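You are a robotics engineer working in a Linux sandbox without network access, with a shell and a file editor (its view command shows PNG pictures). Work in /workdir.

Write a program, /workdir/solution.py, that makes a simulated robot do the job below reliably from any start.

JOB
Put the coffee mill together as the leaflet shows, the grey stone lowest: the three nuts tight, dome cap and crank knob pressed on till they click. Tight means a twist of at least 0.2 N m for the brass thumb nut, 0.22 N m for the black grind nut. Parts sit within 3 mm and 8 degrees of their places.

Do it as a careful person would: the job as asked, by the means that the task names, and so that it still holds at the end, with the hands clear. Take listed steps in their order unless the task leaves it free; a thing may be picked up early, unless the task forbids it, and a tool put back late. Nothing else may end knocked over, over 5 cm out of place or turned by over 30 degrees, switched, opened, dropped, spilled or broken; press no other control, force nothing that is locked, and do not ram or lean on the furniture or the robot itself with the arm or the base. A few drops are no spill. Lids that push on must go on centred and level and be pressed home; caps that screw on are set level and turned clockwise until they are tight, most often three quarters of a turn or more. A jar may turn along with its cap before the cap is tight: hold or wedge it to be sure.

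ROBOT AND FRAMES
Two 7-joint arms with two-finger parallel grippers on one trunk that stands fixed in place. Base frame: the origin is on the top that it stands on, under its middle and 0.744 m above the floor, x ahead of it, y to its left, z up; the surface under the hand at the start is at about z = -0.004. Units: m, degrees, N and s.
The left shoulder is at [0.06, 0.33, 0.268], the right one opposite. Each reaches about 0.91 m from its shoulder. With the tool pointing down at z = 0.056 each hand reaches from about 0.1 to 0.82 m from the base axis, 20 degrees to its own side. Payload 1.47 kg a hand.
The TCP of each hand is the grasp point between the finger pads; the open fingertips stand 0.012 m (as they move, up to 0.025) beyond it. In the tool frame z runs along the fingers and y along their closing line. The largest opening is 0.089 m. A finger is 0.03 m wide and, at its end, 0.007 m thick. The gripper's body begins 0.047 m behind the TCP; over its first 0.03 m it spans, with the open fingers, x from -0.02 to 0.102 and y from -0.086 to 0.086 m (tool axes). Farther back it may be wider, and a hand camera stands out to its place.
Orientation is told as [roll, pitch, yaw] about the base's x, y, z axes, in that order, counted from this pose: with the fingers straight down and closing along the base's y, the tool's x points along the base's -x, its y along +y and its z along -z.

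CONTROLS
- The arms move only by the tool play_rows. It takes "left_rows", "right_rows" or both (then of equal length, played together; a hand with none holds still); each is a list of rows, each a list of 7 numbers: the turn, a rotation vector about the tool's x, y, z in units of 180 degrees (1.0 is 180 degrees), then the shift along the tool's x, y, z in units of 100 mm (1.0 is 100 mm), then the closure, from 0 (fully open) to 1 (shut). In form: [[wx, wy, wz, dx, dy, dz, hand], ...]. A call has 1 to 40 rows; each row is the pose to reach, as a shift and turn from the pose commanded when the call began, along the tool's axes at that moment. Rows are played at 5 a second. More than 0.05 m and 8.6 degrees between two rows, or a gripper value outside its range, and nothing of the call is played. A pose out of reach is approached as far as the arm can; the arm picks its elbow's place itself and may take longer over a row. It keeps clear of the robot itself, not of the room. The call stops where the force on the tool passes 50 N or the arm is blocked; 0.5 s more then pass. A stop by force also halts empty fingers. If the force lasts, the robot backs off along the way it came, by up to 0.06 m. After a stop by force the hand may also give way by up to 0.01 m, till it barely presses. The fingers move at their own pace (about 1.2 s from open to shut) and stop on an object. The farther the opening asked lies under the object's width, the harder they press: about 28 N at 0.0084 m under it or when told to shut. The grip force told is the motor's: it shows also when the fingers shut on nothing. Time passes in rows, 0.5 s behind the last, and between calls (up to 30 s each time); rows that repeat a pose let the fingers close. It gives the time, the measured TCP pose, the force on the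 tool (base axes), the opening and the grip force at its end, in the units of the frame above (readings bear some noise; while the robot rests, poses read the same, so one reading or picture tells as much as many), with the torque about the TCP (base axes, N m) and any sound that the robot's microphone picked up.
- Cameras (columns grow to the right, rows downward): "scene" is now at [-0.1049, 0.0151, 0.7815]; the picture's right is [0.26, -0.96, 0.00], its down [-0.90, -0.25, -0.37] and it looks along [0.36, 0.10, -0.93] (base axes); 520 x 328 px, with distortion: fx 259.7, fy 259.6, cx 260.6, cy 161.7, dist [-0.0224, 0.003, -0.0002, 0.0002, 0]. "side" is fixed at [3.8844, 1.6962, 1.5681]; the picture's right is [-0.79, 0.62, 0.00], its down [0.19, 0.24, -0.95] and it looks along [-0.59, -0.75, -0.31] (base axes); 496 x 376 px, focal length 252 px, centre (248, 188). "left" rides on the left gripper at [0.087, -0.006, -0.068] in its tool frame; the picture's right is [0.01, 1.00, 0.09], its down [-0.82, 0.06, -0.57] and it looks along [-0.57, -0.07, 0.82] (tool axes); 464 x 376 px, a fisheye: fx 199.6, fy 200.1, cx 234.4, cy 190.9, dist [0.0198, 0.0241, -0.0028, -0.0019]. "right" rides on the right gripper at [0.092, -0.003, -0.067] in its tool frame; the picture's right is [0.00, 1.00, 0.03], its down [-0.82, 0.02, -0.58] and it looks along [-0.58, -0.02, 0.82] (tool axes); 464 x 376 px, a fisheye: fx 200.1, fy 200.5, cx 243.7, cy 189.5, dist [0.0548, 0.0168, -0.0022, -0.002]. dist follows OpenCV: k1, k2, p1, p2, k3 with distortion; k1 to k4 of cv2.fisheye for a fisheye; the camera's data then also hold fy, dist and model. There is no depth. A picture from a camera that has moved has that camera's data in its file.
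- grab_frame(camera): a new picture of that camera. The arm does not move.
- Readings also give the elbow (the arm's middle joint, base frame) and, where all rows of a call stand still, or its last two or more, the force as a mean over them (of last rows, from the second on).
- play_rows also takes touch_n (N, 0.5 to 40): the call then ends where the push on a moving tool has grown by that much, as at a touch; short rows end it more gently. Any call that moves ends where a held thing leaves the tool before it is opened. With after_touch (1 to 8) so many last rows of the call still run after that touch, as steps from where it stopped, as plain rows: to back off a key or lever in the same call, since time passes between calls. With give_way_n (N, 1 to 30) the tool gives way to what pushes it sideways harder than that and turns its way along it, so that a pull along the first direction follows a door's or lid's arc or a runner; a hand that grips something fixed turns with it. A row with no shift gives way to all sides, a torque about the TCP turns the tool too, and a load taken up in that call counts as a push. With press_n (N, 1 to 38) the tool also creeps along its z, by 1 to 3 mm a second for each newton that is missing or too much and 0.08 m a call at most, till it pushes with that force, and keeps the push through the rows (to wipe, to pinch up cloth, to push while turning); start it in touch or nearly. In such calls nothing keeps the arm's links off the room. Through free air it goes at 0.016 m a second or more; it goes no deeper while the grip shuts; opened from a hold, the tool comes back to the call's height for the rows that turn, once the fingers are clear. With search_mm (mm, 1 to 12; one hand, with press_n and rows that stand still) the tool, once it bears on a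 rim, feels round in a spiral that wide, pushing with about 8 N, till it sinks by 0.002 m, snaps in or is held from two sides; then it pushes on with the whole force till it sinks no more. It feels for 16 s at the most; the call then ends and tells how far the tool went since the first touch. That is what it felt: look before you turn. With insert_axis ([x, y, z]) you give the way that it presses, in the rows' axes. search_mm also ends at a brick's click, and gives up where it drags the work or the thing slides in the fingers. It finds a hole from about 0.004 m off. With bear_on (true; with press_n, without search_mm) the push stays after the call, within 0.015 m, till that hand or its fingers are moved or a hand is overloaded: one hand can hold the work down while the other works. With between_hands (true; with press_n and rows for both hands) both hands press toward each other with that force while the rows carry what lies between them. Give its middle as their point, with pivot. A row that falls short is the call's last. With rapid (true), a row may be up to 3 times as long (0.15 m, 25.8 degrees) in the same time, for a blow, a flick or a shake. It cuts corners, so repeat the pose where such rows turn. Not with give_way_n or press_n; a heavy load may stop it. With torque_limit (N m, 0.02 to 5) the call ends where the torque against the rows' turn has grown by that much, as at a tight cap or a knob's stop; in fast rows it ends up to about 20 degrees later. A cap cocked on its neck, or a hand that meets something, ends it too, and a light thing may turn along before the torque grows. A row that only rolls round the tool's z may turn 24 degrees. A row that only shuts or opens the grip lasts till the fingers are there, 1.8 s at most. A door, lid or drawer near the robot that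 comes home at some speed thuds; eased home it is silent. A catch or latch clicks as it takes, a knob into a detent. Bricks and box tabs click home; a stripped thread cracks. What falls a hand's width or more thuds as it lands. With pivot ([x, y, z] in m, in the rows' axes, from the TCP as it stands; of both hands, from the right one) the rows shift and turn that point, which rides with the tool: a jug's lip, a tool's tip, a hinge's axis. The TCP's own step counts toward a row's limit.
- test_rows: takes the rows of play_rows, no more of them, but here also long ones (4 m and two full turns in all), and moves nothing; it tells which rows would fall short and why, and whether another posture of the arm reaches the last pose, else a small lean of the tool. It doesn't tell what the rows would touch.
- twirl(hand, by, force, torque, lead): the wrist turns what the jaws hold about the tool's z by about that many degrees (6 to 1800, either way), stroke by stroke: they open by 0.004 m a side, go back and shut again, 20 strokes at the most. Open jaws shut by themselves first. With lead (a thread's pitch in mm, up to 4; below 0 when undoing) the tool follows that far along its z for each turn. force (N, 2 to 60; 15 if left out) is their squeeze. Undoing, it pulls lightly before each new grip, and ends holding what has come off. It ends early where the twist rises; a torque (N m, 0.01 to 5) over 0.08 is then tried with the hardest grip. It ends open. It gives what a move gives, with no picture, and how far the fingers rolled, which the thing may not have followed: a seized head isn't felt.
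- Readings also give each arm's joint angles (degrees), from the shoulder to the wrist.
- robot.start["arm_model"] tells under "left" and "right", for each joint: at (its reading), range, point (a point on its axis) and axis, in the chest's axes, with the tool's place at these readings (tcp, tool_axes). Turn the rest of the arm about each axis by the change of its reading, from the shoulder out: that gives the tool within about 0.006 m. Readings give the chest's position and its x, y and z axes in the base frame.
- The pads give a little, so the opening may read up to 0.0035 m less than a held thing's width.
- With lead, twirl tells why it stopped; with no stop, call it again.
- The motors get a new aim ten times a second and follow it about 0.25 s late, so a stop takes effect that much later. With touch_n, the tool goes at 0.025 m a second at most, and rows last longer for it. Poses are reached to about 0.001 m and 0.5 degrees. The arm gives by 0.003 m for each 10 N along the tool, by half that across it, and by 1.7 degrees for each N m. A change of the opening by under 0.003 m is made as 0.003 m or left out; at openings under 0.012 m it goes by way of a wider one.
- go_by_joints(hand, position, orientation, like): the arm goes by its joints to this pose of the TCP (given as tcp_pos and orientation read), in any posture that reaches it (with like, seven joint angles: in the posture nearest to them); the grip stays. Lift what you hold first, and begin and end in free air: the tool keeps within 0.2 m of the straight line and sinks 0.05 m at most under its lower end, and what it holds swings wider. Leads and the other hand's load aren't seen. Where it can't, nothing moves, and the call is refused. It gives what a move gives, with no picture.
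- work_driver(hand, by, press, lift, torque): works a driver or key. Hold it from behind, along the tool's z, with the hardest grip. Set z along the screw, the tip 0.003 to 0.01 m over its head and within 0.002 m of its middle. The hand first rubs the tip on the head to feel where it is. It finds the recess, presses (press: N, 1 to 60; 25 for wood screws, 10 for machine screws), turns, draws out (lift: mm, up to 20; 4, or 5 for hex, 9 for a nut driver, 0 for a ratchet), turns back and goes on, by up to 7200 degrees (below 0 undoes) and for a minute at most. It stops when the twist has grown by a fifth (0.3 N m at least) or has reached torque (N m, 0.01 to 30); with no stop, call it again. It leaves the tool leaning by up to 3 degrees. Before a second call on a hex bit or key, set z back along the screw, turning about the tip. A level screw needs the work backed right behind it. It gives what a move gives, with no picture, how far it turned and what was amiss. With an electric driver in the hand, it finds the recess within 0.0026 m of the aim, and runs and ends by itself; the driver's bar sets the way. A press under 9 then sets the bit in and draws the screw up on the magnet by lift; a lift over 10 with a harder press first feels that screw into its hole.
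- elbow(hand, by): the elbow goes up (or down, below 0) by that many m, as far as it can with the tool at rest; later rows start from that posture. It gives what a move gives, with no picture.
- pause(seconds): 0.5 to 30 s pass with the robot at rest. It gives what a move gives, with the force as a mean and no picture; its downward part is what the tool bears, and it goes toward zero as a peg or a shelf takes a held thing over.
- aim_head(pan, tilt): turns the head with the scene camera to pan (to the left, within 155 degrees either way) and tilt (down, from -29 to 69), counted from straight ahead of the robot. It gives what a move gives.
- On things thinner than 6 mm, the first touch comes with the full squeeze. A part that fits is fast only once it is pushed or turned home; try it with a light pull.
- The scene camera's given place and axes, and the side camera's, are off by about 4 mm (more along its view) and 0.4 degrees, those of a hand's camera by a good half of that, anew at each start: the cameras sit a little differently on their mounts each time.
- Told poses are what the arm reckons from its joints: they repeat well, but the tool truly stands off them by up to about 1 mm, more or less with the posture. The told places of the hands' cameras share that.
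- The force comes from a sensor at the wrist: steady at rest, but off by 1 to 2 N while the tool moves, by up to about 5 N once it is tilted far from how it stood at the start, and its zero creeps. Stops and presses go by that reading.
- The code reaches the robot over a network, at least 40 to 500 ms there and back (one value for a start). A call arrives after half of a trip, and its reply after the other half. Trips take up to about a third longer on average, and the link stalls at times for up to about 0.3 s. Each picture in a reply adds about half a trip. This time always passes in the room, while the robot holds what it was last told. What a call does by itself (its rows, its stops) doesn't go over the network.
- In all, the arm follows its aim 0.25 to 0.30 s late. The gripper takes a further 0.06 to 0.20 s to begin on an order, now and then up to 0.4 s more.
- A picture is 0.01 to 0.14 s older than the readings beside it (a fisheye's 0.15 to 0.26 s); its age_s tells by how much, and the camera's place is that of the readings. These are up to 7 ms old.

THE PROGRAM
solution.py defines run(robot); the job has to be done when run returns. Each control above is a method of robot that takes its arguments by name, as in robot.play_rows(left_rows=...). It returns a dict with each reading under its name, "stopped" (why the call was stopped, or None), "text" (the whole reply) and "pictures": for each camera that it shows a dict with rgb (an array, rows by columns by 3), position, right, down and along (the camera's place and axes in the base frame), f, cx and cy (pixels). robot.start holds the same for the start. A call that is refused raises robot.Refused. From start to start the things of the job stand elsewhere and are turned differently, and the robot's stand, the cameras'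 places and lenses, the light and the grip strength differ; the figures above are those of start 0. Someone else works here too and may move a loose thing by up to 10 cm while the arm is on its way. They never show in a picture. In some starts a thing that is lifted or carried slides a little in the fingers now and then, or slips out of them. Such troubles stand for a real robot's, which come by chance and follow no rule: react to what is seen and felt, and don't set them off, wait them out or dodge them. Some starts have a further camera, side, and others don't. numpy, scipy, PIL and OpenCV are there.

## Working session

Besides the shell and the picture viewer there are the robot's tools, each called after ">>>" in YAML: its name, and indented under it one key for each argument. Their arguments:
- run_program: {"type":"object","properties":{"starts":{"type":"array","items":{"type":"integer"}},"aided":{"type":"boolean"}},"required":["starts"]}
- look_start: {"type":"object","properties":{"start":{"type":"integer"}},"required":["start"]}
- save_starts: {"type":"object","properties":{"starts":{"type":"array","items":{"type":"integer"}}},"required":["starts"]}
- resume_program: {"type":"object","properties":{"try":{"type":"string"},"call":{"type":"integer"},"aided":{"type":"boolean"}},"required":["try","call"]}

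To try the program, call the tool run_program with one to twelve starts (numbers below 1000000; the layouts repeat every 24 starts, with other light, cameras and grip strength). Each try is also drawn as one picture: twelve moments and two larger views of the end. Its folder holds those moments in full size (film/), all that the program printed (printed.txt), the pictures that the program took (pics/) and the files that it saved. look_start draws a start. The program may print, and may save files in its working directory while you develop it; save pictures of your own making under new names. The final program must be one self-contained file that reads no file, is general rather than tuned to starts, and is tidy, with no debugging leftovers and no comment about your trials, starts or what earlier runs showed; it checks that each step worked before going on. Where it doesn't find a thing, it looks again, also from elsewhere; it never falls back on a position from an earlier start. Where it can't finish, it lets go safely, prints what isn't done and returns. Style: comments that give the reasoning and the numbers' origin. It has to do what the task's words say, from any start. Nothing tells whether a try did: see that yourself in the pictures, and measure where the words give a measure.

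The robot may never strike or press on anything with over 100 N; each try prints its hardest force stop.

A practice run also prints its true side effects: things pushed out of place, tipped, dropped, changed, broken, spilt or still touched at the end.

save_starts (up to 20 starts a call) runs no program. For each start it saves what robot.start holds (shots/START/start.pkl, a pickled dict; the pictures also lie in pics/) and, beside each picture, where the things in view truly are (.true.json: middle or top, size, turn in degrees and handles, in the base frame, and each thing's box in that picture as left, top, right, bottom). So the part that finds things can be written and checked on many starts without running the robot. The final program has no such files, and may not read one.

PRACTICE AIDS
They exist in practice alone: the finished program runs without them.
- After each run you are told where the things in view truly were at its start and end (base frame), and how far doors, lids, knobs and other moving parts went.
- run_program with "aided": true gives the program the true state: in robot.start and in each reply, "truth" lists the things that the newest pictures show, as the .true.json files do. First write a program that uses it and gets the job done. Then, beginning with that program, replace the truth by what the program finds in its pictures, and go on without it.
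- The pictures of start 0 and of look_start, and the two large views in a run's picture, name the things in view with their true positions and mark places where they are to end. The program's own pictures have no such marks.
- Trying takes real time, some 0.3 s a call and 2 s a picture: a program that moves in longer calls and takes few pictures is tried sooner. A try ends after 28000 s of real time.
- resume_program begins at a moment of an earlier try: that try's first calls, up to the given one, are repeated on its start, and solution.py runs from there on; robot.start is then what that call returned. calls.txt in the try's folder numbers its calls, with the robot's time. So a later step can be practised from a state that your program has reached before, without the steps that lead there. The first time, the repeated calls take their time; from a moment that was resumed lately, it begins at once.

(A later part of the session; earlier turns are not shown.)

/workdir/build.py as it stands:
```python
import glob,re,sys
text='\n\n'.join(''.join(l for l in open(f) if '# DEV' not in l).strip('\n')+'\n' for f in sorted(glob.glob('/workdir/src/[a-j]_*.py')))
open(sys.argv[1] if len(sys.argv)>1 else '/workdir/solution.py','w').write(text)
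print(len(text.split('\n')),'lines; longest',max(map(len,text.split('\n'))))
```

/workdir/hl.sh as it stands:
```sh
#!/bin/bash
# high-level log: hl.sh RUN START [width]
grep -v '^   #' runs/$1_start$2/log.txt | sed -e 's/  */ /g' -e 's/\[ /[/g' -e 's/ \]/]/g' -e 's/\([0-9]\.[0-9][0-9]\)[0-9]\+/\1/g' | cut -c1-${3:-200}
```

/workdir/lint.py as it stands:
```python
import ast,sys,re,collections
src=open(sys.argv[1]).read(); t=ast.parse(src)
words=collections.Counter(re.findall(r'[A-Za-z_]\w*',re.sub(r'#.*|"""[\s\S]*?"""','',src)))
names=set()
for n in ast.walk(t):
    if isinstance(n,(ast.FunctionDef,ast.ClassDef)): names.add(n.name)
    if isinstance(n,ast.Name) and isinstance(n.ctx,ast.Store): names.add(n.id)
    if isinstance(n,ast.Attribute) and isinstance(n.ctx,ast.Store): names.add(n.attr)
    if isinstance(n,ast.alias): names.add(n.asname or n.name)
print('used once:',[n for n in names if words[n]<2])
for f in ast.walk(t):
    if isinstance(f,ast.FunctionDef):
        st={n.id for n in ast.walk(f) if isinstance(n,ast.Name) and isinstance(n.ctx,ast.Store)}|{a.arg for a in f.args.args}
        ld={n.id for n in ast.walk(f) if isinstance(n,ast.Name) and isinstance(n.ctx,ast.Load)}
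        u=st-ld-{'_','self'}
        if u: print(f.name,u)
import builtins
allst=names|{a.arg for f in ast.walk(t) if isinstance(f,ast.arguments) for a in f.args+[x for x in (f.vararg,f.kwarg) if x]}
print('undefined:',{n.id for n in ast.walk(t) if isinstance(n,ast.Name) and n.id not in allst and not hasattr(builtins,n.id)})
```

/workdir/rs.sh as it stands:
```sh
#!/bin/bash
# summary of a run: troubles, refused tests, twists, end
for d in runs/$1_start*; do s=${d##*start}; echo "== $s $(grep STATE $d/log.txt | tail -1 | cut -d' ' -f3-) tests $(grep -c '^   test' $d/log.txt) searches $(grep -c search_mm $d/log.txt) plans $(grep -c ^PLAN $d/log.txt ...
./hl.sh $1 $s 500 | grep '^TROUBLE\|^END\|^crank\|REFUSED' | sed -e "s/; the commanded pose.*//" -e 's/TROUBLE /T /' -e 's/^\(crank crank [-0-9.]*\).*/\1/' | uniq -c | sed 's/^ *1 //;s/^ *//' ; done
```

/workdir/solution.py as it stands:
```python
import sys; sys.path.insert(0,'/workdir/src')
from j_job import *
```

```bash
cd /workdir; cp -r src src_049; ./rs.sh 049 | grep -v "^END\|^crank" | cut -c1-200 | head -40; python build.py && python lint.py solution.py; grep -n "DEV\|log(\|L\.tag\|truth\|open(\|pickle" solution.py | head; sed -n 1,45p solution.py
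```

```text
== 416 1377 mounted 15 t1925.9 r2469 cpu264 tests 0 searches 1 plans 19
T put drawer Trouble('stopped (right hand): the held thing left the tool
T put casing Trouble('stopped in row 8 (right hand): the held thing left the tool
== 417 1127 mounted 15 t1840.2 r2299 cpu115 tests 5 searches 6 plans 17
== 418 1065 mounted 15 t1613.2 r2086 cpu147 tests 1 searches 3 plans 17
== 419 1130 mounted 15 t1537.7 r2044 cpu111 tests 0 searches 7 plans 18
T put drawer Trouble('the arm fell short')
== 420 1041 mounted 15 t1476.1 r1914 cpu102 tests 0 searches 4 plans 16
== 421 1068 mounted 15 t1599.7 r2101 cpu106 tests 0 searches 5 plans 17
== 422 1054 mounted 15 t1580.9 r2027 cpu106 tests 0 searches 5 plans 17
== 423 1246 mounted 15 t1724.7 r2189 cpu131 tests 48 searches 7 plans 26
4 T pick spacer NoWay(Refused('it found no way there; nothing moved'))
2 T pick knob NoWay('there is no clear way')
2411 lines; longest 120
used once: []
undefined: {'refusal', 'trouble'}
365:        logs = np.log(cv2.GaussianBlur(self.rgb.astype(np.float32), (0, 0), 0.7) + 10)
935:        grey = np.log(sample(view.rgb @ np.float32([0.6, 0.3, 0.1]), pixels) + 20)
"""Puts the coffee mill together as its leaflet shows.

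1. The hands' cameras survey the table from above. Pairs of pictures give a map of
   what is in the way; the mill and the parts are found by fitting their shapes to
   the pictures' edges and colours. Each camera is then calibrated on the mill.
2. For each part in turn, a planner chooses the arm and the grasp. Where no grasp
   serves both the part's place and its seat, where the part lies on its side or
   another one is in the way, something is first set down elsewhere on the table.
3. A part is looked at again just before it is gripped, and once more in the fingers
   over its seat. It is lowered by touch, and the depth reached tells that it is on.
   Nuts are turned until the wrist feels them tight, cap and knob pressed until they click.
4. A part that has slipped or been moved is sought anew, and its step is planned again.
"""

import copy
import itertools
from contextlib import suppress
from dataclasses import dataclass, replace
from functools import cached_property, lru_cache

import cv2
import numpy as np
from scipy import ndimage
from scipy.spatial import ConvexHull, KDTree
from scipy.spatial.transform import Rotation

# ----------------------------------------------------------------------------
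# Poses: 4 x 4 matrices. Lengths are mm and angles degrees throughout; only the
# class Arm and camera_pose convert from and to the robot's metres.
# ----------------------------------------------------------------------------

UP = np.array([0.0, 0.0, 1.0])


def shift(x=0.0, y=0.0, z=0.0):
    pose = np.eye(4)
    pose[:3, 3] = x, y, z
    return pose


def turn(x=0.0, y=0.0, z=0.0):
    """The turn by a rotation vector."""
    pose = np.eye(4)
    pose[:3, :3] = cv2.Rodrigues(np.radians([float(x), float(y), float(z)]))[0]
    return pose
```

>>> run_program:
  starts: [424,425,426,427,428,429,430,431]

```text
start 424: the simulator could not run this start; take another

start 425: the simulator could not run this start; take another

start 426: the simulator could not run this start; take another

start 427: the simulator could not run this start; take another

start 428: the simulator could not run this start; take another

start 429: the simulator could not run this start; take another

start 430: the simulator could not run this start; take another

start 431: the simulator could not run this start; take another
```

```bash
cd /workdir; df -h /workdir /tmp | cat; free -m; ls runs | tail -12; ls -la runs/050_start424 2>/dev/null | head; ps aux --sort=-rss | head -8 | cut -c1-160; dmesg 2>/dev/null | tail -5 | cut -c1-200
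```

```text
Filesystem      Size  Used Avail Use% Mounted on
/dev/vda        252G   19G   63G  23% /
/dev/vda        252G   19G   63G  23% /
               total        used        free      shared  buff/cache   available
Mem:            3984         380        3512          13         372        3604
Swap:              0           0           0
049_start420
049_start421
049_start422
049_start423
050_start424
050_start425
050_start426
050_start427
050_start428
050_start429
050_start430
050_start431
total 200
drwxr-xr-x   4 agent agent   4096 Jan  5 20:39 .
drwxr-xr-x 182 agent agent   4096 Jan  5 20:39 ..
drwxr-xr-x   2 agent agent  53248 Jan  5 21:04 .link
drwxr-xr-x   2 agent agent  12288 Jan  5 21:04 pics
-rw-r--r--   1 agent agent      0 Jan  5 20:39 printed.txt
-rw-r--r--   1 agent agent 124985 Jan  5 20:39 solution.py
USER       PID %CPU %MEM    VSZ   RSS TTY      STAT START   TIME COMMAND
root         1  0.5  0.3  67308 14728 ?        S<Ll Jan04   9:57 /process_api --firecracker-init --addr 0.0.0.0:2024 --max-ws-buffer-size 32768 --block-local-co
agent      448  0.0  0.1   6672  5572 ?        Ss   Jan04   0:01 bash /dev/fd/3
agent    28292  0.0  0.1   7112  4216 ?        R    21:05   0:00 ps aux --sort=-rss
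agent     4933  0.0  0.1   5392  4176 ?        S    Jan04   0:02 sh -c while true; do echo $(date +%H:%M) $(free -m | awk "/Mem/{print \$3}") $(cut -d" " -f1 /p
agent    28281  0.0  0.0   6672  3832 ?        S    21:05   0:00 bash /dev/fd/3
agent    28294  0.0  0.0   7696  3416 ?        S    21:05   0:00 cut -c1-160
```

>>> run_program:
  starts: [448,449,450,451,452,453,454,455]

```text
start 448: the program ran to its end; ended at 1821 s after 943 calls; force stops 0; side effects: mill drawer was dropped, not set down; picture: runs/051_start448/film.png
truly, at the start (base frame, m): grounds drawer middle [0.45, 0.337, 0.012], turned 19.0 degrees; grey bed stone middle [0.538, 0.593, 0.003], turned -115.0 degrees; white runner stone middle [0.35, -0.106, 0.003], turned -38.0 degrees; square drive sleeve middle [0.21, 0.069, 0.044], turned 161.0 degrees; stone casing middle [0.537, 0.134, 0.014], turned 43.0 degrees; copper hopper middle [0.588, 0.336, 0.014], turned 41.0 degrees; feed worm middle [0.464, 0.003, 0.02], turned -126.0 degrees; mill crank middle [0.426, -0.263, 0.006], turned -131.0 degrees; thrust washer middle [0.18, 0.035, 0.013], turned 24.0 degrees; red spacer middle [0.053, 0.163, 0.001], turned -49.0 degrees; brass thumb nut middle [0.284, 0.145, 0.011], turned -64.0 degrees; brass thumb nut middle [0.166, -0.077, 0.003], turned -32.0 degrees; black grind nut middle [0.591, 0.46, 0.002], turned 1.0 degrees; dome cap middle [0.167, -0.146, 0.003], turned -25.0 degrees; crank knob middle [0.355, -0.002, 0.008], turned -92.0 degrees; leaflet middle [0.631, -0.061, 0.125], turned -135.0 degrees
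truly, at the end (base frame, m): grounds drawer middle [0.42, -0.354, 0.012], turned 41.0 degrees; grey bed stone middle [0.538, 0.593, 0.003], turned -115.0 degrees; white runner stone middle [0.35, -0.106, 0.003], turned -38.0 degrees; square drive sleeve middle [0.21, 0.069, 0.044], turned 161.0 degrees; stone casing middle [0.537, 0.134, 0.014], turned 43.0 degrees; copper hopper middle [0.588, 0.336, 0.014], turned 41.0 degrees; feed worm middle [0.464, 0.003, 0.02], turned -126.0 degrees; mill crank middle [0.427, -0.26, 0.006], turned -132.0 degrees; thrust washer middle [0.18, 0.035, 0.013], turned 24.0 degrees; red spacer middle [0.053, 0.163, 0.001], turned -49.0 degrees; brass thumb nut middle [0.263, -0.049, 0.003], turned -173.0 degrees; brass thumb nut middle [0.166, -0.077, 0.003], turned -32.0 degrees; black grind nut middle [0.591, 0.46, 0.002], turned 1.0 degrees; dome cap middle [0.167, -0.146, 0.003], turned -25.0 degrees; crank knob middle [0.355, -0.002, 0.008], turned -92.0 degrees
Stopped at the drawer: no hand can bring it to its place. Not done: drawer, grey stone, sleeve, white stone, casing, hopper, thumb nut, thumb nut, worm, crank, washer, spacer, grind nut, cap, knob, setting of the crank.

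start 449: the program ran to its end; ended at 2148 s after 1294 calls; force stops 0; side effects: none; picture: runs/051_start449/film.png
truly, at the start (base frame, m): grounds drawer middle [0.339, 0.448, 0.009], turned 164.0 degrees; grey bed stone middle [0.502, 0.296, 0.001], turned -65.0 degrees; white runner stone middle [0.582, 0.602, 0.001], turned 19.0 degrees; square drive sleeve middle [0.235, 0.074, 0.041], turned -137.0 degrees; stone casing middle [0.567, 0.175, 0.011], turned -151.0 degrees; copper hopper middle [0.735, 0.201, 0.011], turned 116.0 degrees; feed worm middle [0.561, 0.351, 0.017], turned -100.0 degrees; mill crank middle [0.304, -0.05, 0.003], turned -122.0 degrees; thrust washer middle [0.197, 0.038, 0.011], turned -137.0 degrees; red spacer middle [0.135, -0.151, -0.001], turned 72.0 degrees; brass thumb nut middle [0.531, 0.069, 0.0], turned -106.0 degrees; brass thumb nut middle [0.279, 0.167, 0.008], turned -148.0 degrees; black grind nut middle [0.296, -0.161, -0.001], turned -175.0 degrees; dome cap middle [0.182, -0.216, 0.001], turned 41.0 degrees; crank knob middle [0.406, -0.046, 0.006], turned -133.0 degrees; leaflet middle [0.589, -0.111, 0.131], turned -130.0 degrees
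truly, at the end (base frame, m): grounds drawer middle [0.357, 0.181, 0.018], turned -133.0 degrees; stone casing middle [0.373, 0.167, 0.074], turned -170.0 degrees; copper hopper middle [0.375, 0.166, 0.111], turned 47.0 degrees; feed worm middle [0.375, 0.167, 0.113], turned -131.0 degrees; mill crank middle [0.358, 0.148, 0.149], turned -133.0 degrees; brass thumb nut middle [0.326, 0.114, 0.104], turned -52.0 degrees; brass thumb nut middle [0.423, 0.219, 0.104], turned -104.0 degrees; black grind nut middle [0.374, 0.166, 0.175], turned -162.0 degrees; dome cap middle [0.374, 0.166, 0.192], turned 101.0 degrees; crank knob middle [0.321, 0.109, 0.163], turned -110.0 degrees

start 450: the program ran to its end; ended at 1515 s after 1076 calls; force stops 0; side effects: none; picture: runs/051_start450/film.png
truly, at the start (base frame, m): grounds drawer middle [0.442, -0.155, 0.017], turned 135.0 degrees; grey bed stone middle [0.374, 0.419, 0.008], turned -1.0 degrees; white runner stone middle [0.371, 0.685, 0.008], turned -170.0 degrees; square drive sleeve middle [0.285, 0.043, 0.049], turned 152.0 degrees; stone casing middle [0.46, 0.289, 0.019], turned -144.0 degrees; copper hopper middle [0.339, 0.528, 0.019], turned 4.0 degrees; feed worm middle [0.29, 0.399, 0.025], turned -139.0 degrees; mill crank middle [0.129, 0.438, 0.011], turned -173.0 degrees; thrust washer middle [0.292, 0.005, 0.018], turned -100.0 degrees; red spacer middle [0.476, 0.108, 0.006], turned 82.0 degrees; brass thumb nut middle [0.179, 0.133, 0.008], turned -120.0 degrees; brass thumb nut middle [0.207, 0.066, 0.008], turned -126.0 degrees; black grind nut middle [0.513, -0.062, 0.007], turned 99.0 degrees; dome cap middle [0.434, 0.053, 0.008], turned 99.0 degrees;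 crank knob middle [0.377, 0.089, 0.013], turned 32.0 degrees; leaflet middle [0.665, 0.29, 0.134], turned -87.0 degrees
truly, at the end (base frame, m): grounds drawer middle [0.305, 0.247, 0.025], turned -84.0 degrees; stone casing middle [0.328, 0.249, 0.081], turned 82.0 degrees; copper hopper middle [0.328, 0.249, 0.119], turned -84.0 degrees; feed worm middle [0.328, 0.249, 0.121], turned 94.0 degrees; mill crank middle [0.33, 0.225, 0.156], turned -85.0 degrees; thrust washer middle [0.327, 0.249, 0.161], turned -122.0 degrees; brass thumb nut middle [0.32, 0.319, 0.111], turned 126.0 degrees; brass thumb nut middle [0.334, 0.178, 0.111], turned 174.0 degrees; black grind nut middle [0.327, 0.249, 0.182], turned -1.0 degrees; dome cap middle [0.327, 0.249, 0.201], turned 114.0 degrees; crank knob middle [0.335, 0.171, 0.171], turned 149.0 degrees

start 451: the program ran to its end; ended at 1518 s after 1178 calls; force stops 0; side effects: none; picture: runs/051_start451/film.png
truly, at the start (base frame, m): grounds drawer middle [0.151, 0.089, 0.012], turned 2.0 degrees; grey bed stone middle [0.135, 0.525, 0.004], turned 101.0 degrees; white runner stone middle [0.16, 0.313, 0.004], turned -100.0 degrees; square drive sleeve middle [0.294, 0.002, 0.043], turned 178.0 degrees; stone casing middle [0.403, 0.524, 0.014], turned -8.0 degrees; copper hopper middle [0.438, 0.222, 0.014], turned -81.0 degrees; feed worm middle [0.402, 0.392, 0.02], turned 31.0 degrees; mill crank middle [0.188, -0.094, 0.006], turned 110.0 degrees; thrust washer middle [0.294, -0.067, 0.013], turned 123.0 degrees; red spacer middle [0.295, -0.163, 0.01], turned 66.0 degrees; brass thumb nut middle [0.504, -0.313, 0.003], turned -37.0 degrees; brass thumb nut middle [0.5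, -0.212, 0.003], turned 47.0 degrees; black grind nut middle [0.469, 0.043, 0.002], turned 67.0 degrees; dome cap middle [0.21, -0.291, 0.004], turned 63.0 degrees; crank knob middle [0.517, -0.051, 0.008], turned -145.0 degrees; parts board middle [0.288, -0.116, 0.009], turned -90.0 degrees
truly, at the end (base frame, m): grounds drawer middle [0.322, 0.132, 0.02], turned -88.0 degrees; white runner stone middle [0.344, 0.132, 0.08], turned 91.0 degrees; stone casing middle [0.345, 0.131, 0.074], turned 158.0 degrees; copper hopper middle [0.344, 0.132, 0.111], turned -88.0 degrees; feed worm middle [0.344, 0.132, 0.112], turned -88.0 degrees; mill crank middle [0.346, 0.108, 0.147], turned -87.0 degrees; thrust washer middle [0.344, 0.132, 0.152], turned 101.0 degrees; red spacer middle [0.344, 0.132, 0.159], turned -18.0 degrees; brass thumb nut middle [0.341, 0.201, 0.103], turned -17.0 degrees; brass thumb nut middle [0.347, 0.064, 0.103], turned -172.0 degrees; black grind nut middle [0.344, 0.132, 0.172], turned -15.0 degrees; dome cap middle [0.344, 0.132, 0.189], turned 137.0 degrees; crank knob middle [0.348, 0.056, 0.161], turned -154.0 degrees

start 452: the program ran to its end; ended at 4849 s after 3043 calls; force stops 0; side effects: mill knob was dropped, not set down; picture: runs/051_start452/film.png
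truly, at the start (base frame, m): grounds drawer middle [0.514, -0.159, 0.01], turned -4.0 degrees; grey bed stone middle [0.265, 0.68, 0.001], turned -96.0 degrees; white runner stone middle [0.302, 0.526, 0.001], turned -114.0 degrees; square drive sleeve middle [0.31, 0.01, 0.04], turned -142.0 degrees; stone casing middle [0.428, 0.419, 0.011], turned -116.0 degrees; copper hopper middle [0.553, 0.364, 0.011], turned 83.0 degrees; feed worm middle [0.433, 0.549, 0.017], turned -91.0 degrees; mill crank middle [0.238, 0.36, 0.004], turned 50.0 degrees; thrust washer middle [0.319, -0.034, 0.011], turned -121.0 degrees; red spacer middle [0.139, 0.066, -0.001], turned -163.0 degrees; brass thumb nut middle [0.5, -0.054, 0.001], turned 178.0 degrees; brass thumb nut middle [0.451, -0.062, 0.001], turned 154.0 degrees; black grind nut middle [0.481, 0.137, 0.0], turned -59.0 degrees; dome cap middle [0.552, -0.021, 0.001], turned 21.0 degrees; crank knob middle [0.355, -0.298, 0.006], turned -123.0 degrees; coffee pot middle [0.697, -0.346, 0.087], turned -77.0 degrees
truly, at the end (base frame, m): grounds drawer middle [0.354, 0.184, 0.018], turned -95.0 degrees; stone casing middle [0.376, 0.182, 0.071], turned 109.0 degrees; copper hopper middle [0.376, 0.182, 0.107], turned -95.0 degrees; feed worm middle [0.376, 0.183, 0.108], turned -92.0 degrees; mill crank middle [0.376, 0.159, 0.136], turned -90.0 degrees; brass thumb nut middle [0.381, 0.25, 0.099], turned 109.0 degrees; brass thumb nut middle [0.37, 0.115, 0.099], turned -71.0 degrees; black grind nut middle [0.375, 0.183, 0.167], turned 74.0 degrees; dome cap middle [0.375, 0.183, 0.184], turned -85.0 degrees; crank knob middle [0.205, -0.037, 0.006], turned 98.0 degrees
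Stopped at the knob: stopped in row 4 (left hand): the held thing left the tool; the commanded pose is now the measured one. Not done: knob, setting of the crank.

start 453: the program ran to its end; ended at 2485 s after 1792 calls; force stops 0; side effects: none; picture: runs/051_start453/film.png
truly, at the start (base frame, m): grounds drawer middle [0.372, -0.021, 0.009], turned -73.0 degrees; grey bed stone middle [0.334, 0.472, 0.0], turned 99.0 degrees; white runner stone middle [0.191, 0.659, 0.0], turned -64.0 degrees; square drive sleeve middle [0.227, -0.002, 0.041], turned 103.0 degrees; stone casing middle [0.445, 0.133, 0.011], turned 52.0 degrees; copper hopper middle [0.457, 0.41, 0.011], turned -138.0 degrees; feed worm middle [0.379, 0.595, 0.017], turned 161.0 degrees; mill crank middle [0.288, 0.348, 0.003], turned -5.0 degrees; thrust washer middle [0.221, -0.068, 0.01], turned 93.0 degrees; red spacer middle [0.353, -0.242, -0.002], turned 3.0 degrees; brass thumb nut middle [0.043, -0.175, -0.001], turned 140.0 degrees; brass thumb nut middle [0.135, 0.212, -0.001], turned 40.0 degrees; black grind nut middle [0.361, -0.161, -0.002], turned 153.0 degrees; dome cap middle [0.459, -0.141, 0.0], turned 138.0 degrees; crank knob middle [0.1, -0.105, 0.005], turned 89.0 degrees; leaflet middle [0.619, 0.143, 0.135], turned -96.0 degrees
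truly, at the end (base frame, m): grounds drawer middle [0.269, 0.178, 0.017], turned -95.0 degrees; stone casing middle [0.294, 0.176, 0.074], turned 113.0 degrees; copper hopper middle [0.293, 0.176, 0.112], turned 85.0 degrees; feed worm middle [0.292, 0.177, 0.114], turned -4.0 degrees; mill crank middle [0.291, 0.152, 0.15], turned -94.0 degrees; thrust washer middle [0.292, 0.177, 0.156], turned -157.0 degrees; brass thumb nut middle [0.299, 0.249, 0.104], turned 54.0 degrees; brass thumb nut middle [0.287, 0.105, 0.104], turned 62.0 degrees; black grind nut middle [0.293, 0.177, 0.177], turned 42.0 degrees; dome cap middle [0.293, 0.177, 0.194], turned -118.0 degrees; crank knob middle [0.287, 0.098, 0.165], turned 101.0 degrees

start 454: the program ran to its end; ended at 1672 s after 1292 calls; force stops 0; side effects: none; picture: runs/051_start454/film.png
truly, at the start (base frame, m): grounds drawer middle [0.456, -0.023, 0.01], turned 138.0 degrees; grey bed stone middle [0.501, 0.456, 0.002], turned 147.0 degrees; white runner stone middle [0.129, 0.487, 0.002], turned -35.0 degrees; square drive sleeve middle [0.221, -0.073, 0.038], turned 15.0 degrees; stone casing middle [0.454, 0.315, 0.012], turned 63.0 degrees; copper hopper middle [0.449, 0.126, 0.012], turned -95.0 degrees; feed worm middle [0.178, 0.416, 0.017], turned 90.0 degrees; mill crank middle [0.374, 0.325, 0.005], turned -110.0 degrees; thrust washer middle [0.221, -0.136, 0.011], turned -84.0 degrees; red spacer middle [0.334, -0.027, 0.001], turned -139.0 degrees; brass thumb nut middle [0.307, -0.198, 0.002], turned -175.0 degrees; brass thumb nut middle [0.289, -0.32, 0.002], turned 79.0 degrees; black grind nut middle [0.357, -0.14, 0.001], turned -5.0 degrees; dome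 cap middle [0.111, 0.061, 0.002], turned 175.0 degrees; crank knob middle [0.559, -0.097, 0.007], turned 99.0 degrees; leaflet middle [0.652, 0.187, 0.126], turned -100.0 degrees
truly, at the end (base frame, m): grounds drawer middle [0.301, 0.116, 0.018], turned -91.0 degrees; stone casing middle [0.321, 0.116, 0.068], turned -132.0 degrees; copper hopper middle [0.321, 0.116, 0.101], turned -91.0 degrees; feed worm middle [0.322, 0.117, 0.103], turned 179.0 degrees; mill crank middle [0.321, 0.095, 0.135], turned -91.0 degrees; thrust washer middle [0.321, 0.116, 0.139], turned -106.0 degrees; brass thumb nut middle [0.322, 0.18, 0.094], turned 119.0 degrees; brass thumb nut middle [0.32, 0.053, 0.094], turned 82.0 degrees; black grind nut middle [0.321, 0.116, 0.158], turned -152.0 degrees; dome cap middle [0.321, 0.116, 0.173], turned 160.0 degrees; crank knob middle [0.32, 0.047, 0.147], turned -89.0 degrees

start 455: the program ran to its end; ended at 2141 s after 1400 calls; force stops 0; side effects: none; picture: runs/051_start455/film.png
truly, at the start (base frame, m): grounds drawer middle [0.606, -0.205, 0.011], turned 107.0 degrees; grey bed stone middle [-0.056, 0.189, 0.003], turned -90.0 degrees; white runner stone middle [0.044, -0.1, 0.003], turned 45.0 degrees; square drive sleeve middle [0.409, -0.369, 0.042], turned 77.0 degrees; stone casing middle [0.15, -0.043, 0.013], turned 45.0 degrees; copper hopper middle [0.138, 0.15, 0.013], turned 19.0 degrees; feed worm middle [0.266, 0.002, 0.019], turned -161.0 degrees; mill crank middle [0.264, 0.113, 0.005], turned 73.0 degrees; thrust washer middle [0.432, -0.397, 0.012], turned 158.0 degrees; red spacer middle [0.429, -0.25, 0.001], turned 71.0 degrees; brass thumb nut middle [0.363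, -0.23, 0.01], turned -145.0 degrees; brass thumb nut middle [0.536, -0.039, 0.002], turned -45.0 degrees; black grind nut middle [0.71, -0.312, 0.001], turned 162.0 degrees; dome cap middle [0.491, -0.189, 0.003], turned 10.0 degrees; crank knob middle [0.436, -0.025, 0.008], turned 13.0 degrees; leaflet middle [0.618, 0.092, 0.125], turned -45.0 degrees
truly, at the end (base frame, m): grounds drawer middle [0.321, -0.137, 0.02], turned -41.0 degrees; stone casing middle [0.336, -0.118, 0.073], turned -30.0 degrees; copper hopper middle [0.334, -0.119, 0.11], turned 139.0 degrees; mill crank middle [0.354, -0.135, 0.146], turned -40.0 degrees; brass thumb nut middle [0.387, -0.164, 0.102], turned -144.0 degrees; brass thumb nut middle [0.283, -0.075, 0.102], turned -28.0 degrees; black grind nut middle [0.335, -0.119, 0.171], turned 3.0 degrees; dome cap middle [0.335, -0.119, 0.188], turned -20.0 degrees; crank knob middle [0.394, -0.168, 0.16], turned -124.0 degrees; corner post middle [-0.421, 0.657, 0.061], turned 49.0 degrees; corner post middle [-0.463, 0.693, 0.061], turned 49.0 degrees; nail brush middle [-0.15, 0.773, 0.013], turned -16.0 degrees
```

```bash
cd /workdir; cp solution.py sol_051.py; cat pl.py | head -30 | cut -c1-200; cat pv.py | cut -c1-200; head -3 runs/051_start448/calls.txt | cut -c1-300; grep -n "left the tool\|thud" runs/051_start448/calls.txt | cut -c1-200 | head; echo; grep -n "left the tool\|thud" runs/051_start452/calls.txt | cut -c1-200 | head -20
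```

```text
# pl.py RUN START FROM TO: tool poses of the pictures of a clean run
from dev import *
from j_job import *
from t_post import FA
import glob,json
run,st,a,b=sys.argv[1:5]
F=sorted(glob.glob(f'runs/{int(run):03d}_start{st}/pics/*t.json'),key=lambda f:int(f.split('/')[-1].split('_')[0]))
def mount(n):
    r,d,al,p={'left':([.01,1,.09],[-.82,.06,-.57],[-.57,-.07,.82],[.087,-.006,-.068]),'right':([0,1,.03],[-.82,.02,-.58],[-.58,-.02,.82],[.092,-.003,-.067])}[n]
    return camera_pose(dict(right=r,down=d,along=al,position=p))
for f in F:
    n,name=f.split('/')[-1][:-5].split('_')
    if int(a)<=int(n)<=int(b):
        T=camera_pose(json.load(open(f)))@inverse(mount(name)); print(n,name[0],T[:3,3].round().astype(int),FA(name).polar(T).round().astype(int)[[0,1,3,4]],end='; ')
# pv.py RUN:START:indices  (python slices into the sorted pics)
from dev import *
import glob,json
ims=[]
for a in sys.argv[1:]:
    run,st,sel=a.split(':',2); F=sorted(glob.glob(f'runs/{int(run):03d}_start{st}/pics/*.png'),key=lambda f:int(f.split('/')[-1].split('_')[0]))
    for i in eval('np.r_['+sel+']'):
        f=F[i]; j=json.load(open(f[:-3]+'json')); im=gam(cv2.imread(f)[...,::-1])
        ims.append(label(cv2.resize(im,None,fx=.68,fy=.68,interpolation=cv2.INTER_AREA),f"{st} {f.split('/')[-1][:-4]} {(np.array(j['position'])*1000).round().astype(int)}"))
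wr('v/a.png',tile(ims,min(4,len(ims))))
1 1.1 s pause
2 1.2 s grab_frame
3 2.4 s pause
```

View /workdir/runs/051_start448/film.png

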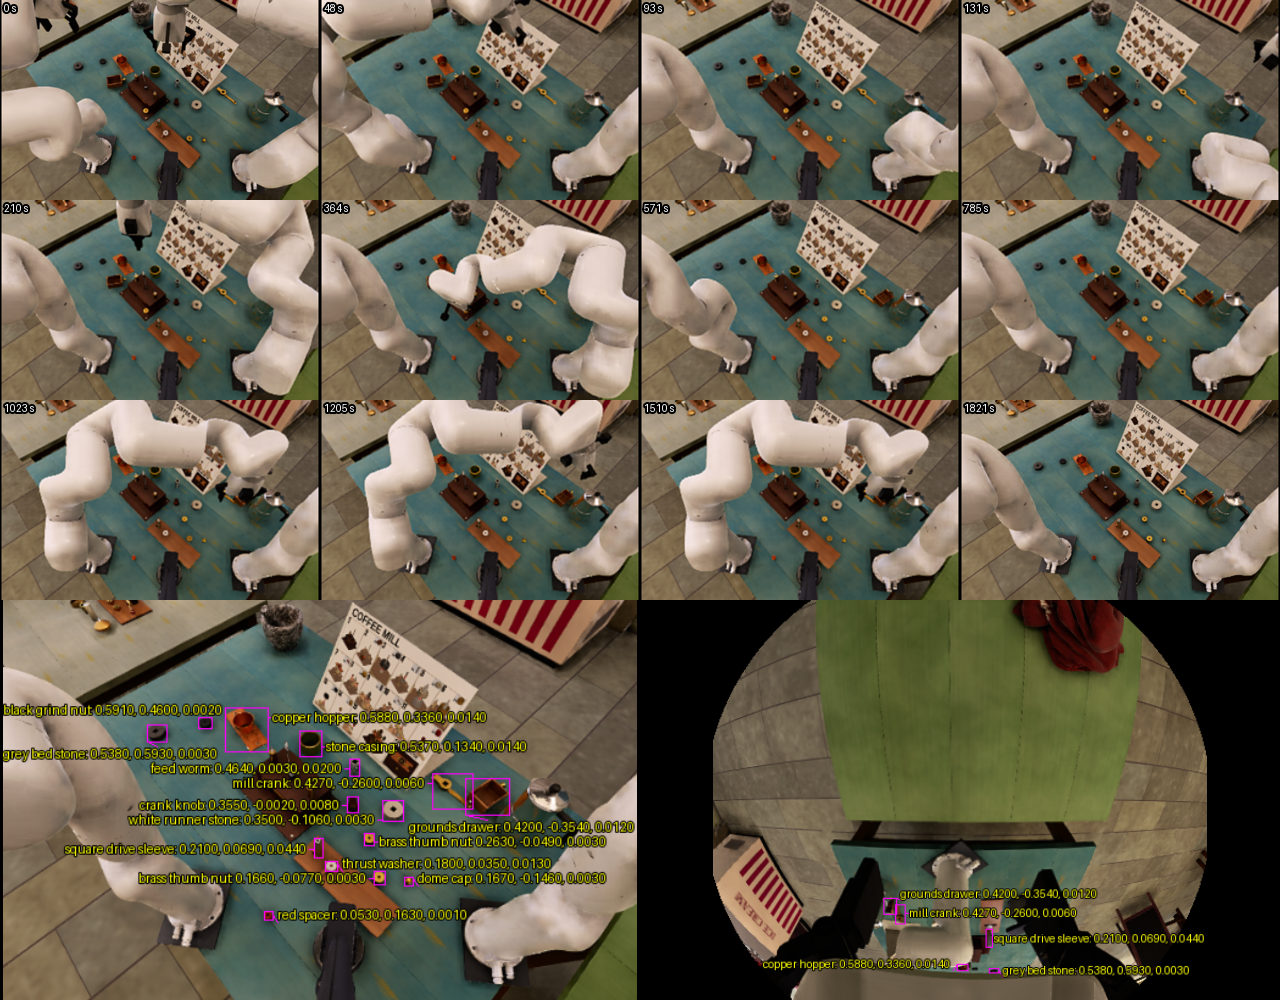

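View /workdir/runs/051_start452/film.png

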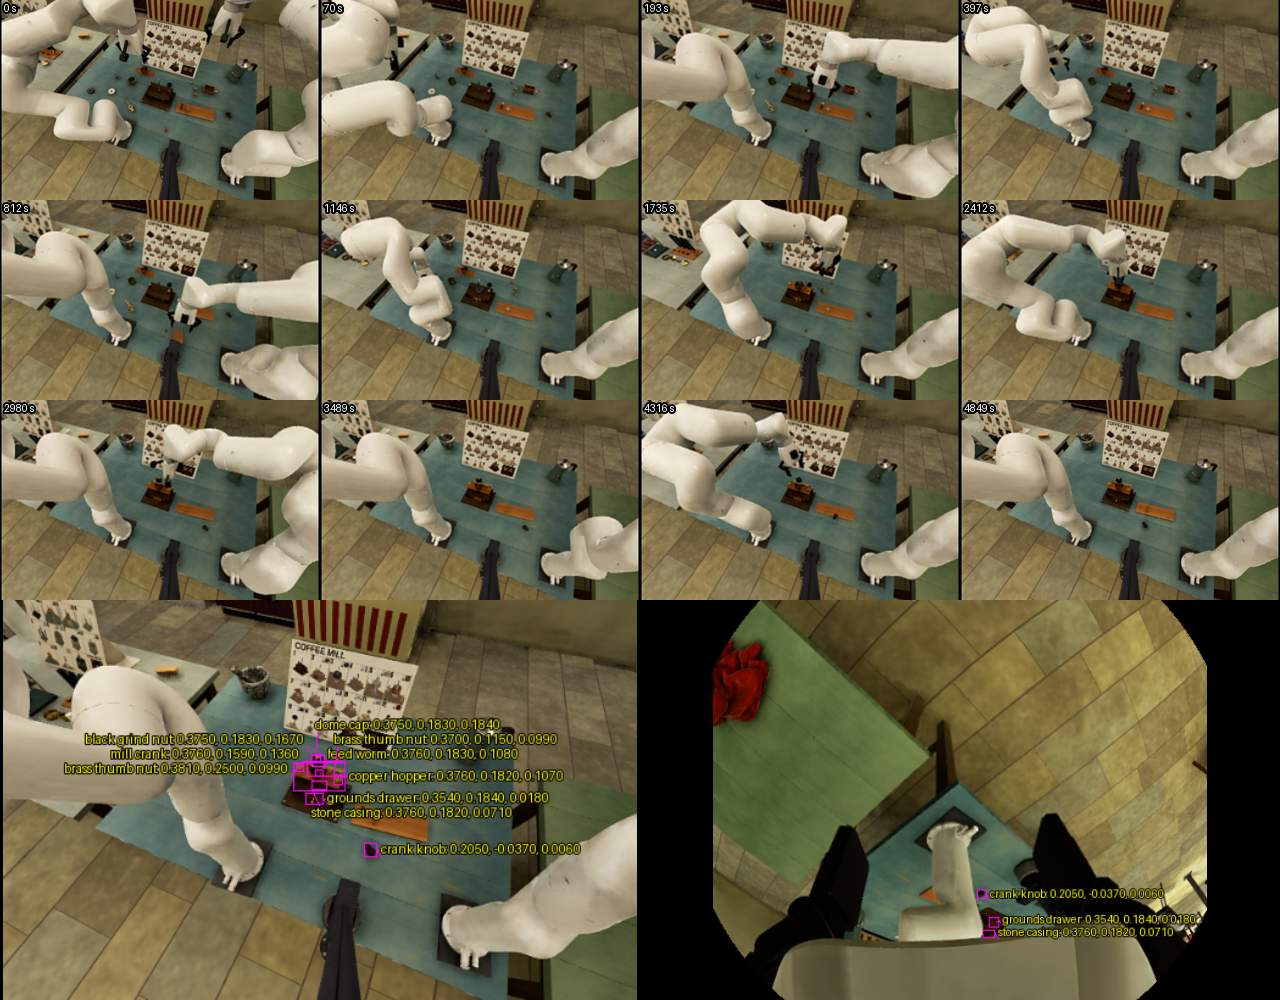

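```bash
cd /workdir; ls runs/051_start452/pics | grep -c png; python pl.py 51 452 50 400 | cut -c1-6000 | tr ';' '\n' | awk '{printf "%s%s%s %s %s;", $1,$2,$3,$4,$5}' | tr -d '[]' | cut -c1-3800; echo; python pl.py 51 448 50 75 | cut -c1-1300
```

```text
409
053l168 95 335;056l185 59 336;060l284 196 335;063l318 176 336;067l312 416 335;070l350 430 336;074l236 580 335;077l260 613 336;083l-88 584 336;087l-108 619 335;095r 426 -668;099r 455 -695;102r 542 -457;106r 580 -467;109r 545 -218;113r 583 -207;116r435 -3 339;120r465 24 338;124r179 -87 338;128r195 -51 339;131r 294 -203;134r 329 -184;138r 302 -424;141r 340 -438;145r 230 -570;148r 253 -602;154r -96 -595;157r-115 -629 338;167r369 180 222;173r375 175 220;180r381 179 222;186r377 189 220;193r378 189 222;207r371 177 223;230l373 190 219;235l368 184 217;242l371 178 218;248l380 182 218;255l380 179 220;261l368 182 219;280l283 660 63;289l282 697 63;299l 373 -281;315l 336 -282;326l426 574 79;334l458 557 79;343l335 18 101;351l318 -15 101;367r 521 -172;371r 520 -172;390r302 159 223;395r311 163 223;400r307 172 222;  ;

053 l [147  90 337] [-70 255 -66 -33]; 056 l [163  54 337] [-69 295 -66 -33]; 060 l [283 172 337] [-35 273 -25 -34]; 063 l [318 152 337] [-35 313 -26 -34]; 067 l [336 423 337] [ 19 291  31 -34]; 070 l [373 437 337] [ 19 331  31 -34]; 074 l [228 601 337] [ 58 319  86 -33]; 
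```

```bash
cd /workdir && grep -v "# DEV" src/i_plan.py | sed -n '140,$p'
```

```text
        return None

    def onward(self, part, seats, least):
        """Takes an upright part to one of its seats, and turns any other a quarter turn nearer to upright."""
        if part.rest:
            return self.to_table(part, (), least, max(rest for rest in part.kind.rests if rest < abs(part.rest)))
        return self.first_workable(self.options(part, self.grasps(part, part.kind.tilts, least), seats, True), [])

    def free_spots(self, part):
        """Places on the table with room all round, near the mill and handy for both arms."""
        world = self.world
        points = grid(z=world.table_z)
        free = world.table & (world.charts[0][cells(world.ground, points)] < world.table_z)
        free &= ~self.in_drawer_lane(points)
        score = (np.minimum(ndimage.distance_transform_edt(free) * COARSE, 130)
                 - 0.1 * norm(points - world.mill[:3, 3]) - 0.05 * norm(points - part.middle))
        # A part that slips may roll a good way, so it is kept from the table's edge and the robot's feet.
        score += 0.3 * (np.minimum(ndimage.distance_transform_edt(world.table) * COARSE, 220)
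                        + np.minimum(points[..., 0], 200))
        for arm in self.arms:
            score -= 0.25 * np.maximum(np.abs(norm((points - arm.shoulder)[..., :2]) - 460) - 140, 0)
        for _ in range(8):
            spot = points[np.unravel_index(score.argmax(), score.shape)]
            score[norm(points - spot) < 90] = -np.inf
            yield spot

    def goals_at(self, spot, kind, rest):
        poses = [shift(*spot) @ turn(z=yaw) @ kind.resting(rest) for yaw in range(0, 360, 15)]
        return [inverse(self.world.mill) @ pose for pose in poses
                if self.world.depth(apply(pose, kind.shape.edge), MARGINS.index(16)) < 0]

    def resting_place(self, part, arm, hold):
        """Where a part that is in the hand can be set down, or None."""
        for rest, spot in itertools.product(sorted(part.kind.rests, key=abs), self.free_spots(part)):
            goals = self.goals_at(spot, part.kind, rest)
            for plan in self.options(part, [Grasp(arm, hold)], goals, False)[:3]:
                if self.way_to(arm, self.world.mill @ plan.goal @ hold, laden_hand(part.kind, hold)):
                    return self.world.mill @ plan.goal
        return None

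    def in_drawer_lane(self, points):
        """Whether the points are where the drawer, and the fingers beside it, still have to pass."""
        x, y, _ = np.moveaxis(apply(inverse(self.world.mill), points), -1, 0) / self.world.scale
        return (np.abs(x) < 60) & (y < FRONT) & (y > -175) & (not self.world.mounted)

    def to_table(self, part, seats, least, rest=None, skew=0, offset=0):
        """Sets the part down elsewhere; if seats are given, then so that it can go onward from there."""
        world, kind = self.world, part.kind
        rest = part.rest if rest is None else rest
        grasps, refused = self.grasps(part, self.SHIFT_TILTS, least, skew, offset), []
        for spot in self.free_spots(part) if grasps else ():
            goals = self.goals_at(spot, kind, rest)
            if abs(part.rest - rest) >= 90 and kind.height < 3 * kind.width:  # a squat part tips on by itself
                goals += self.goals_at(spot, kind, part.rest - np.copysign(80, part.rest))
            for _ in range(6 if kind.period > 90 or rest else 1):
                plan = self.first_workable(self.options(part, grasps, goals, False), refused)
                if plan is None:
                    break
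                if not seats or self.onward(Part(kind, world.mill @ plan.goal), seats, 2):
                    return plan
                goals = [goal for goal in goals if goal[:3, 1] @ plan.goal[:3, 1] < 0.8]
        return None

    def make_room(self, part, seats, least):
        """Moves another part that lies where the hand has to go."""
        self.redraw(self.world.loose)
        plan = self.onward(part, seats, least) or self.to_table(part, seats, least)
        if plan is None:
            return None
        hand = np.r_[empty_hand(plan.grasp.opening), laden_hand(part.kind, plan.grasp.hold)]
        swept = np.vstack([apply(pose @ plan.grasp.hold, hand) for pose in (part.pose, self.world.mill @ plan.goal)])
        for other in self.world.loose:
            if (other is not part and other.pose is not None
                    and other.kind.shape.distance(apply(inverse(other.pose), swept)).min() < 12):
                plan = self.out_of_the_way(other)
                if plan:
                    return plan
        return None

    def out_of_the_way(self, part):
        self.redraw([part])
        return self.to_table(part, (), 6) or self.to_table(part, (), 2) or self.fish_out(part)

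    def fish_out(self, part):
        """Takes a part from a cramped place by whatever hold there is."""
        self.redraw([part])
        skews = (0, 15, -15, 30, -30, 42, -42) if part.rest % 180 or len(part.kind.sides) <= 4 else (0,)
        for least, offset, skew in itertools.product((2, 0), (0, 10, -10), skews):
            plan = self.to_table(part, (), least, skew=skew, offset=offset)
            if plan:
                return plan
        return None

    def next_move(self, part, seats):
        """The next move that brings the part nearer to one of its seats, or None."""
        for other in self.world.loose:
            if other is not part and other.pose is not None and self.in_drawer_lane(
                    apply(other.pose, other.kind.shape.edge)).any():
                return self.out_of_the_way(other)
        if self.world.askew(part):
            return self.out_of_the_way(part)
        for least in (6, 2):
            self.redraw([part])
            for way in (self.onward, self.to_table, self.make_room):
                plan = way(part, seats, least)
                if plan:
                    return plan
        return self.fish_out(part)
```

```bash
cd /workdir && cmp solution.py sol_051.py && printf "import sys; sys.path.insert(0,'/workdir/src')\nimport a_geom\ndef run(robot):\n    robot.pause(seconds=0.5)\n" > solution.py
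```

```text
(no output)
```

>>> resume_program:
  try: "051_start448"
  call: 1

```text
start 448: the program ran to its end; ended at 2 s after 1 calls; force stops 0; side effects: none; picture: runs/052_start448/film.png
truly, at the start (base frame, m): grounds drawer middle [0.45, 0.337, 0.012], turned 19.0 degrees; grey bed stone middle [0.538, 0.593, 0.003], turned -115.0 degrees; white runner stone middle [0.35, -0.106, 0.003], turned -38.0 degrees; square drive sleeve middle [0.21, 0.069, 0.044], turned 161.0 degrees; stone casing middle [0.537, 0.134, 0.014], turned 43.0 degrees; copper hopper middle [0.588, 0.336, 0.014], turned 41.0 degrees; feed worm middle [0.464, 0.003, 0.02], turned -126.0 degrees; mill crank middle [0.426, -0.263, 0.006], turned -131.0 degrees; thrust washer middle [0.18, 0.035, 0.013], turned 24.0 degrees; red spacer middle [0.053, 0.163, 0.001], turned -49.0 degrees; brass thumb nut middle [0.284, 0.145, 0.011], turned -64.0 degrees; brass thumb nut middle [0.166, -0.077, 0.003], turned -32.0 degrees; black grind nut middle [0.591, 0.46, 0.002], turned 1.0 degrees; dome cap middle [0.167, -0.146, 0.003], turned -25.0 degrees; crank knob middle [0.355, -0.002, 0.008], turned -92.0 degrees; leaflet middle [0.631, -0.061, 0.125], turned -135.0 degrees
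truly, at the end (base frame, m): grounds drawer middle [0.45, 0.337, 0.012], turned 19.0 degrees; grey bed stone middle [0.538, 0.593, 0.003], turned -115.0 degrees; white runner stone middle [0.35, -0.106, 0.003], turned -38.0 degrees; square drive sleeve middle [0.21, 0.069, 0.044], turned 161.0 degrees; stone casing middle [0.537, 0.134, 0.014], turned 43.0 degrees; copper hopper middle [0.588, 0.336, 0.014], turned 41.0 degrees; feed worm middle [0.464, 0.003, 0.02], turned -126.0 degrees; mill crank middle [0.426, -0.263, 0.006], turned -131.0 degrees; thrust washer middle [0.18, 0.035, 0.013], turned 24.0 degrees; red spacer middle [0.053, 0.163, 0.001], turned -49.0 degrees; brass thumb nut middle [0.284, 0.145, 0.011], turned -64.0 degrees; brass thumb nut middle [0.166, -0.077, 0.003], turned -32.0 degrees; black grind nut middle [0.591, 0.46, 0.002], turned 1.0 degrees; dome cap middle [0.167, -0.146, 0.003], turned -25.0 degrees; crank knob middle [0.355, -0.002, 0.008], turned -92.0 degrees; leaflet middle [0.631, -0.061, 0.125], turned -135.0 degrees
```

```bash
cd /workdir && cp sol_051.py solution.py
```

```text
(no output)
```

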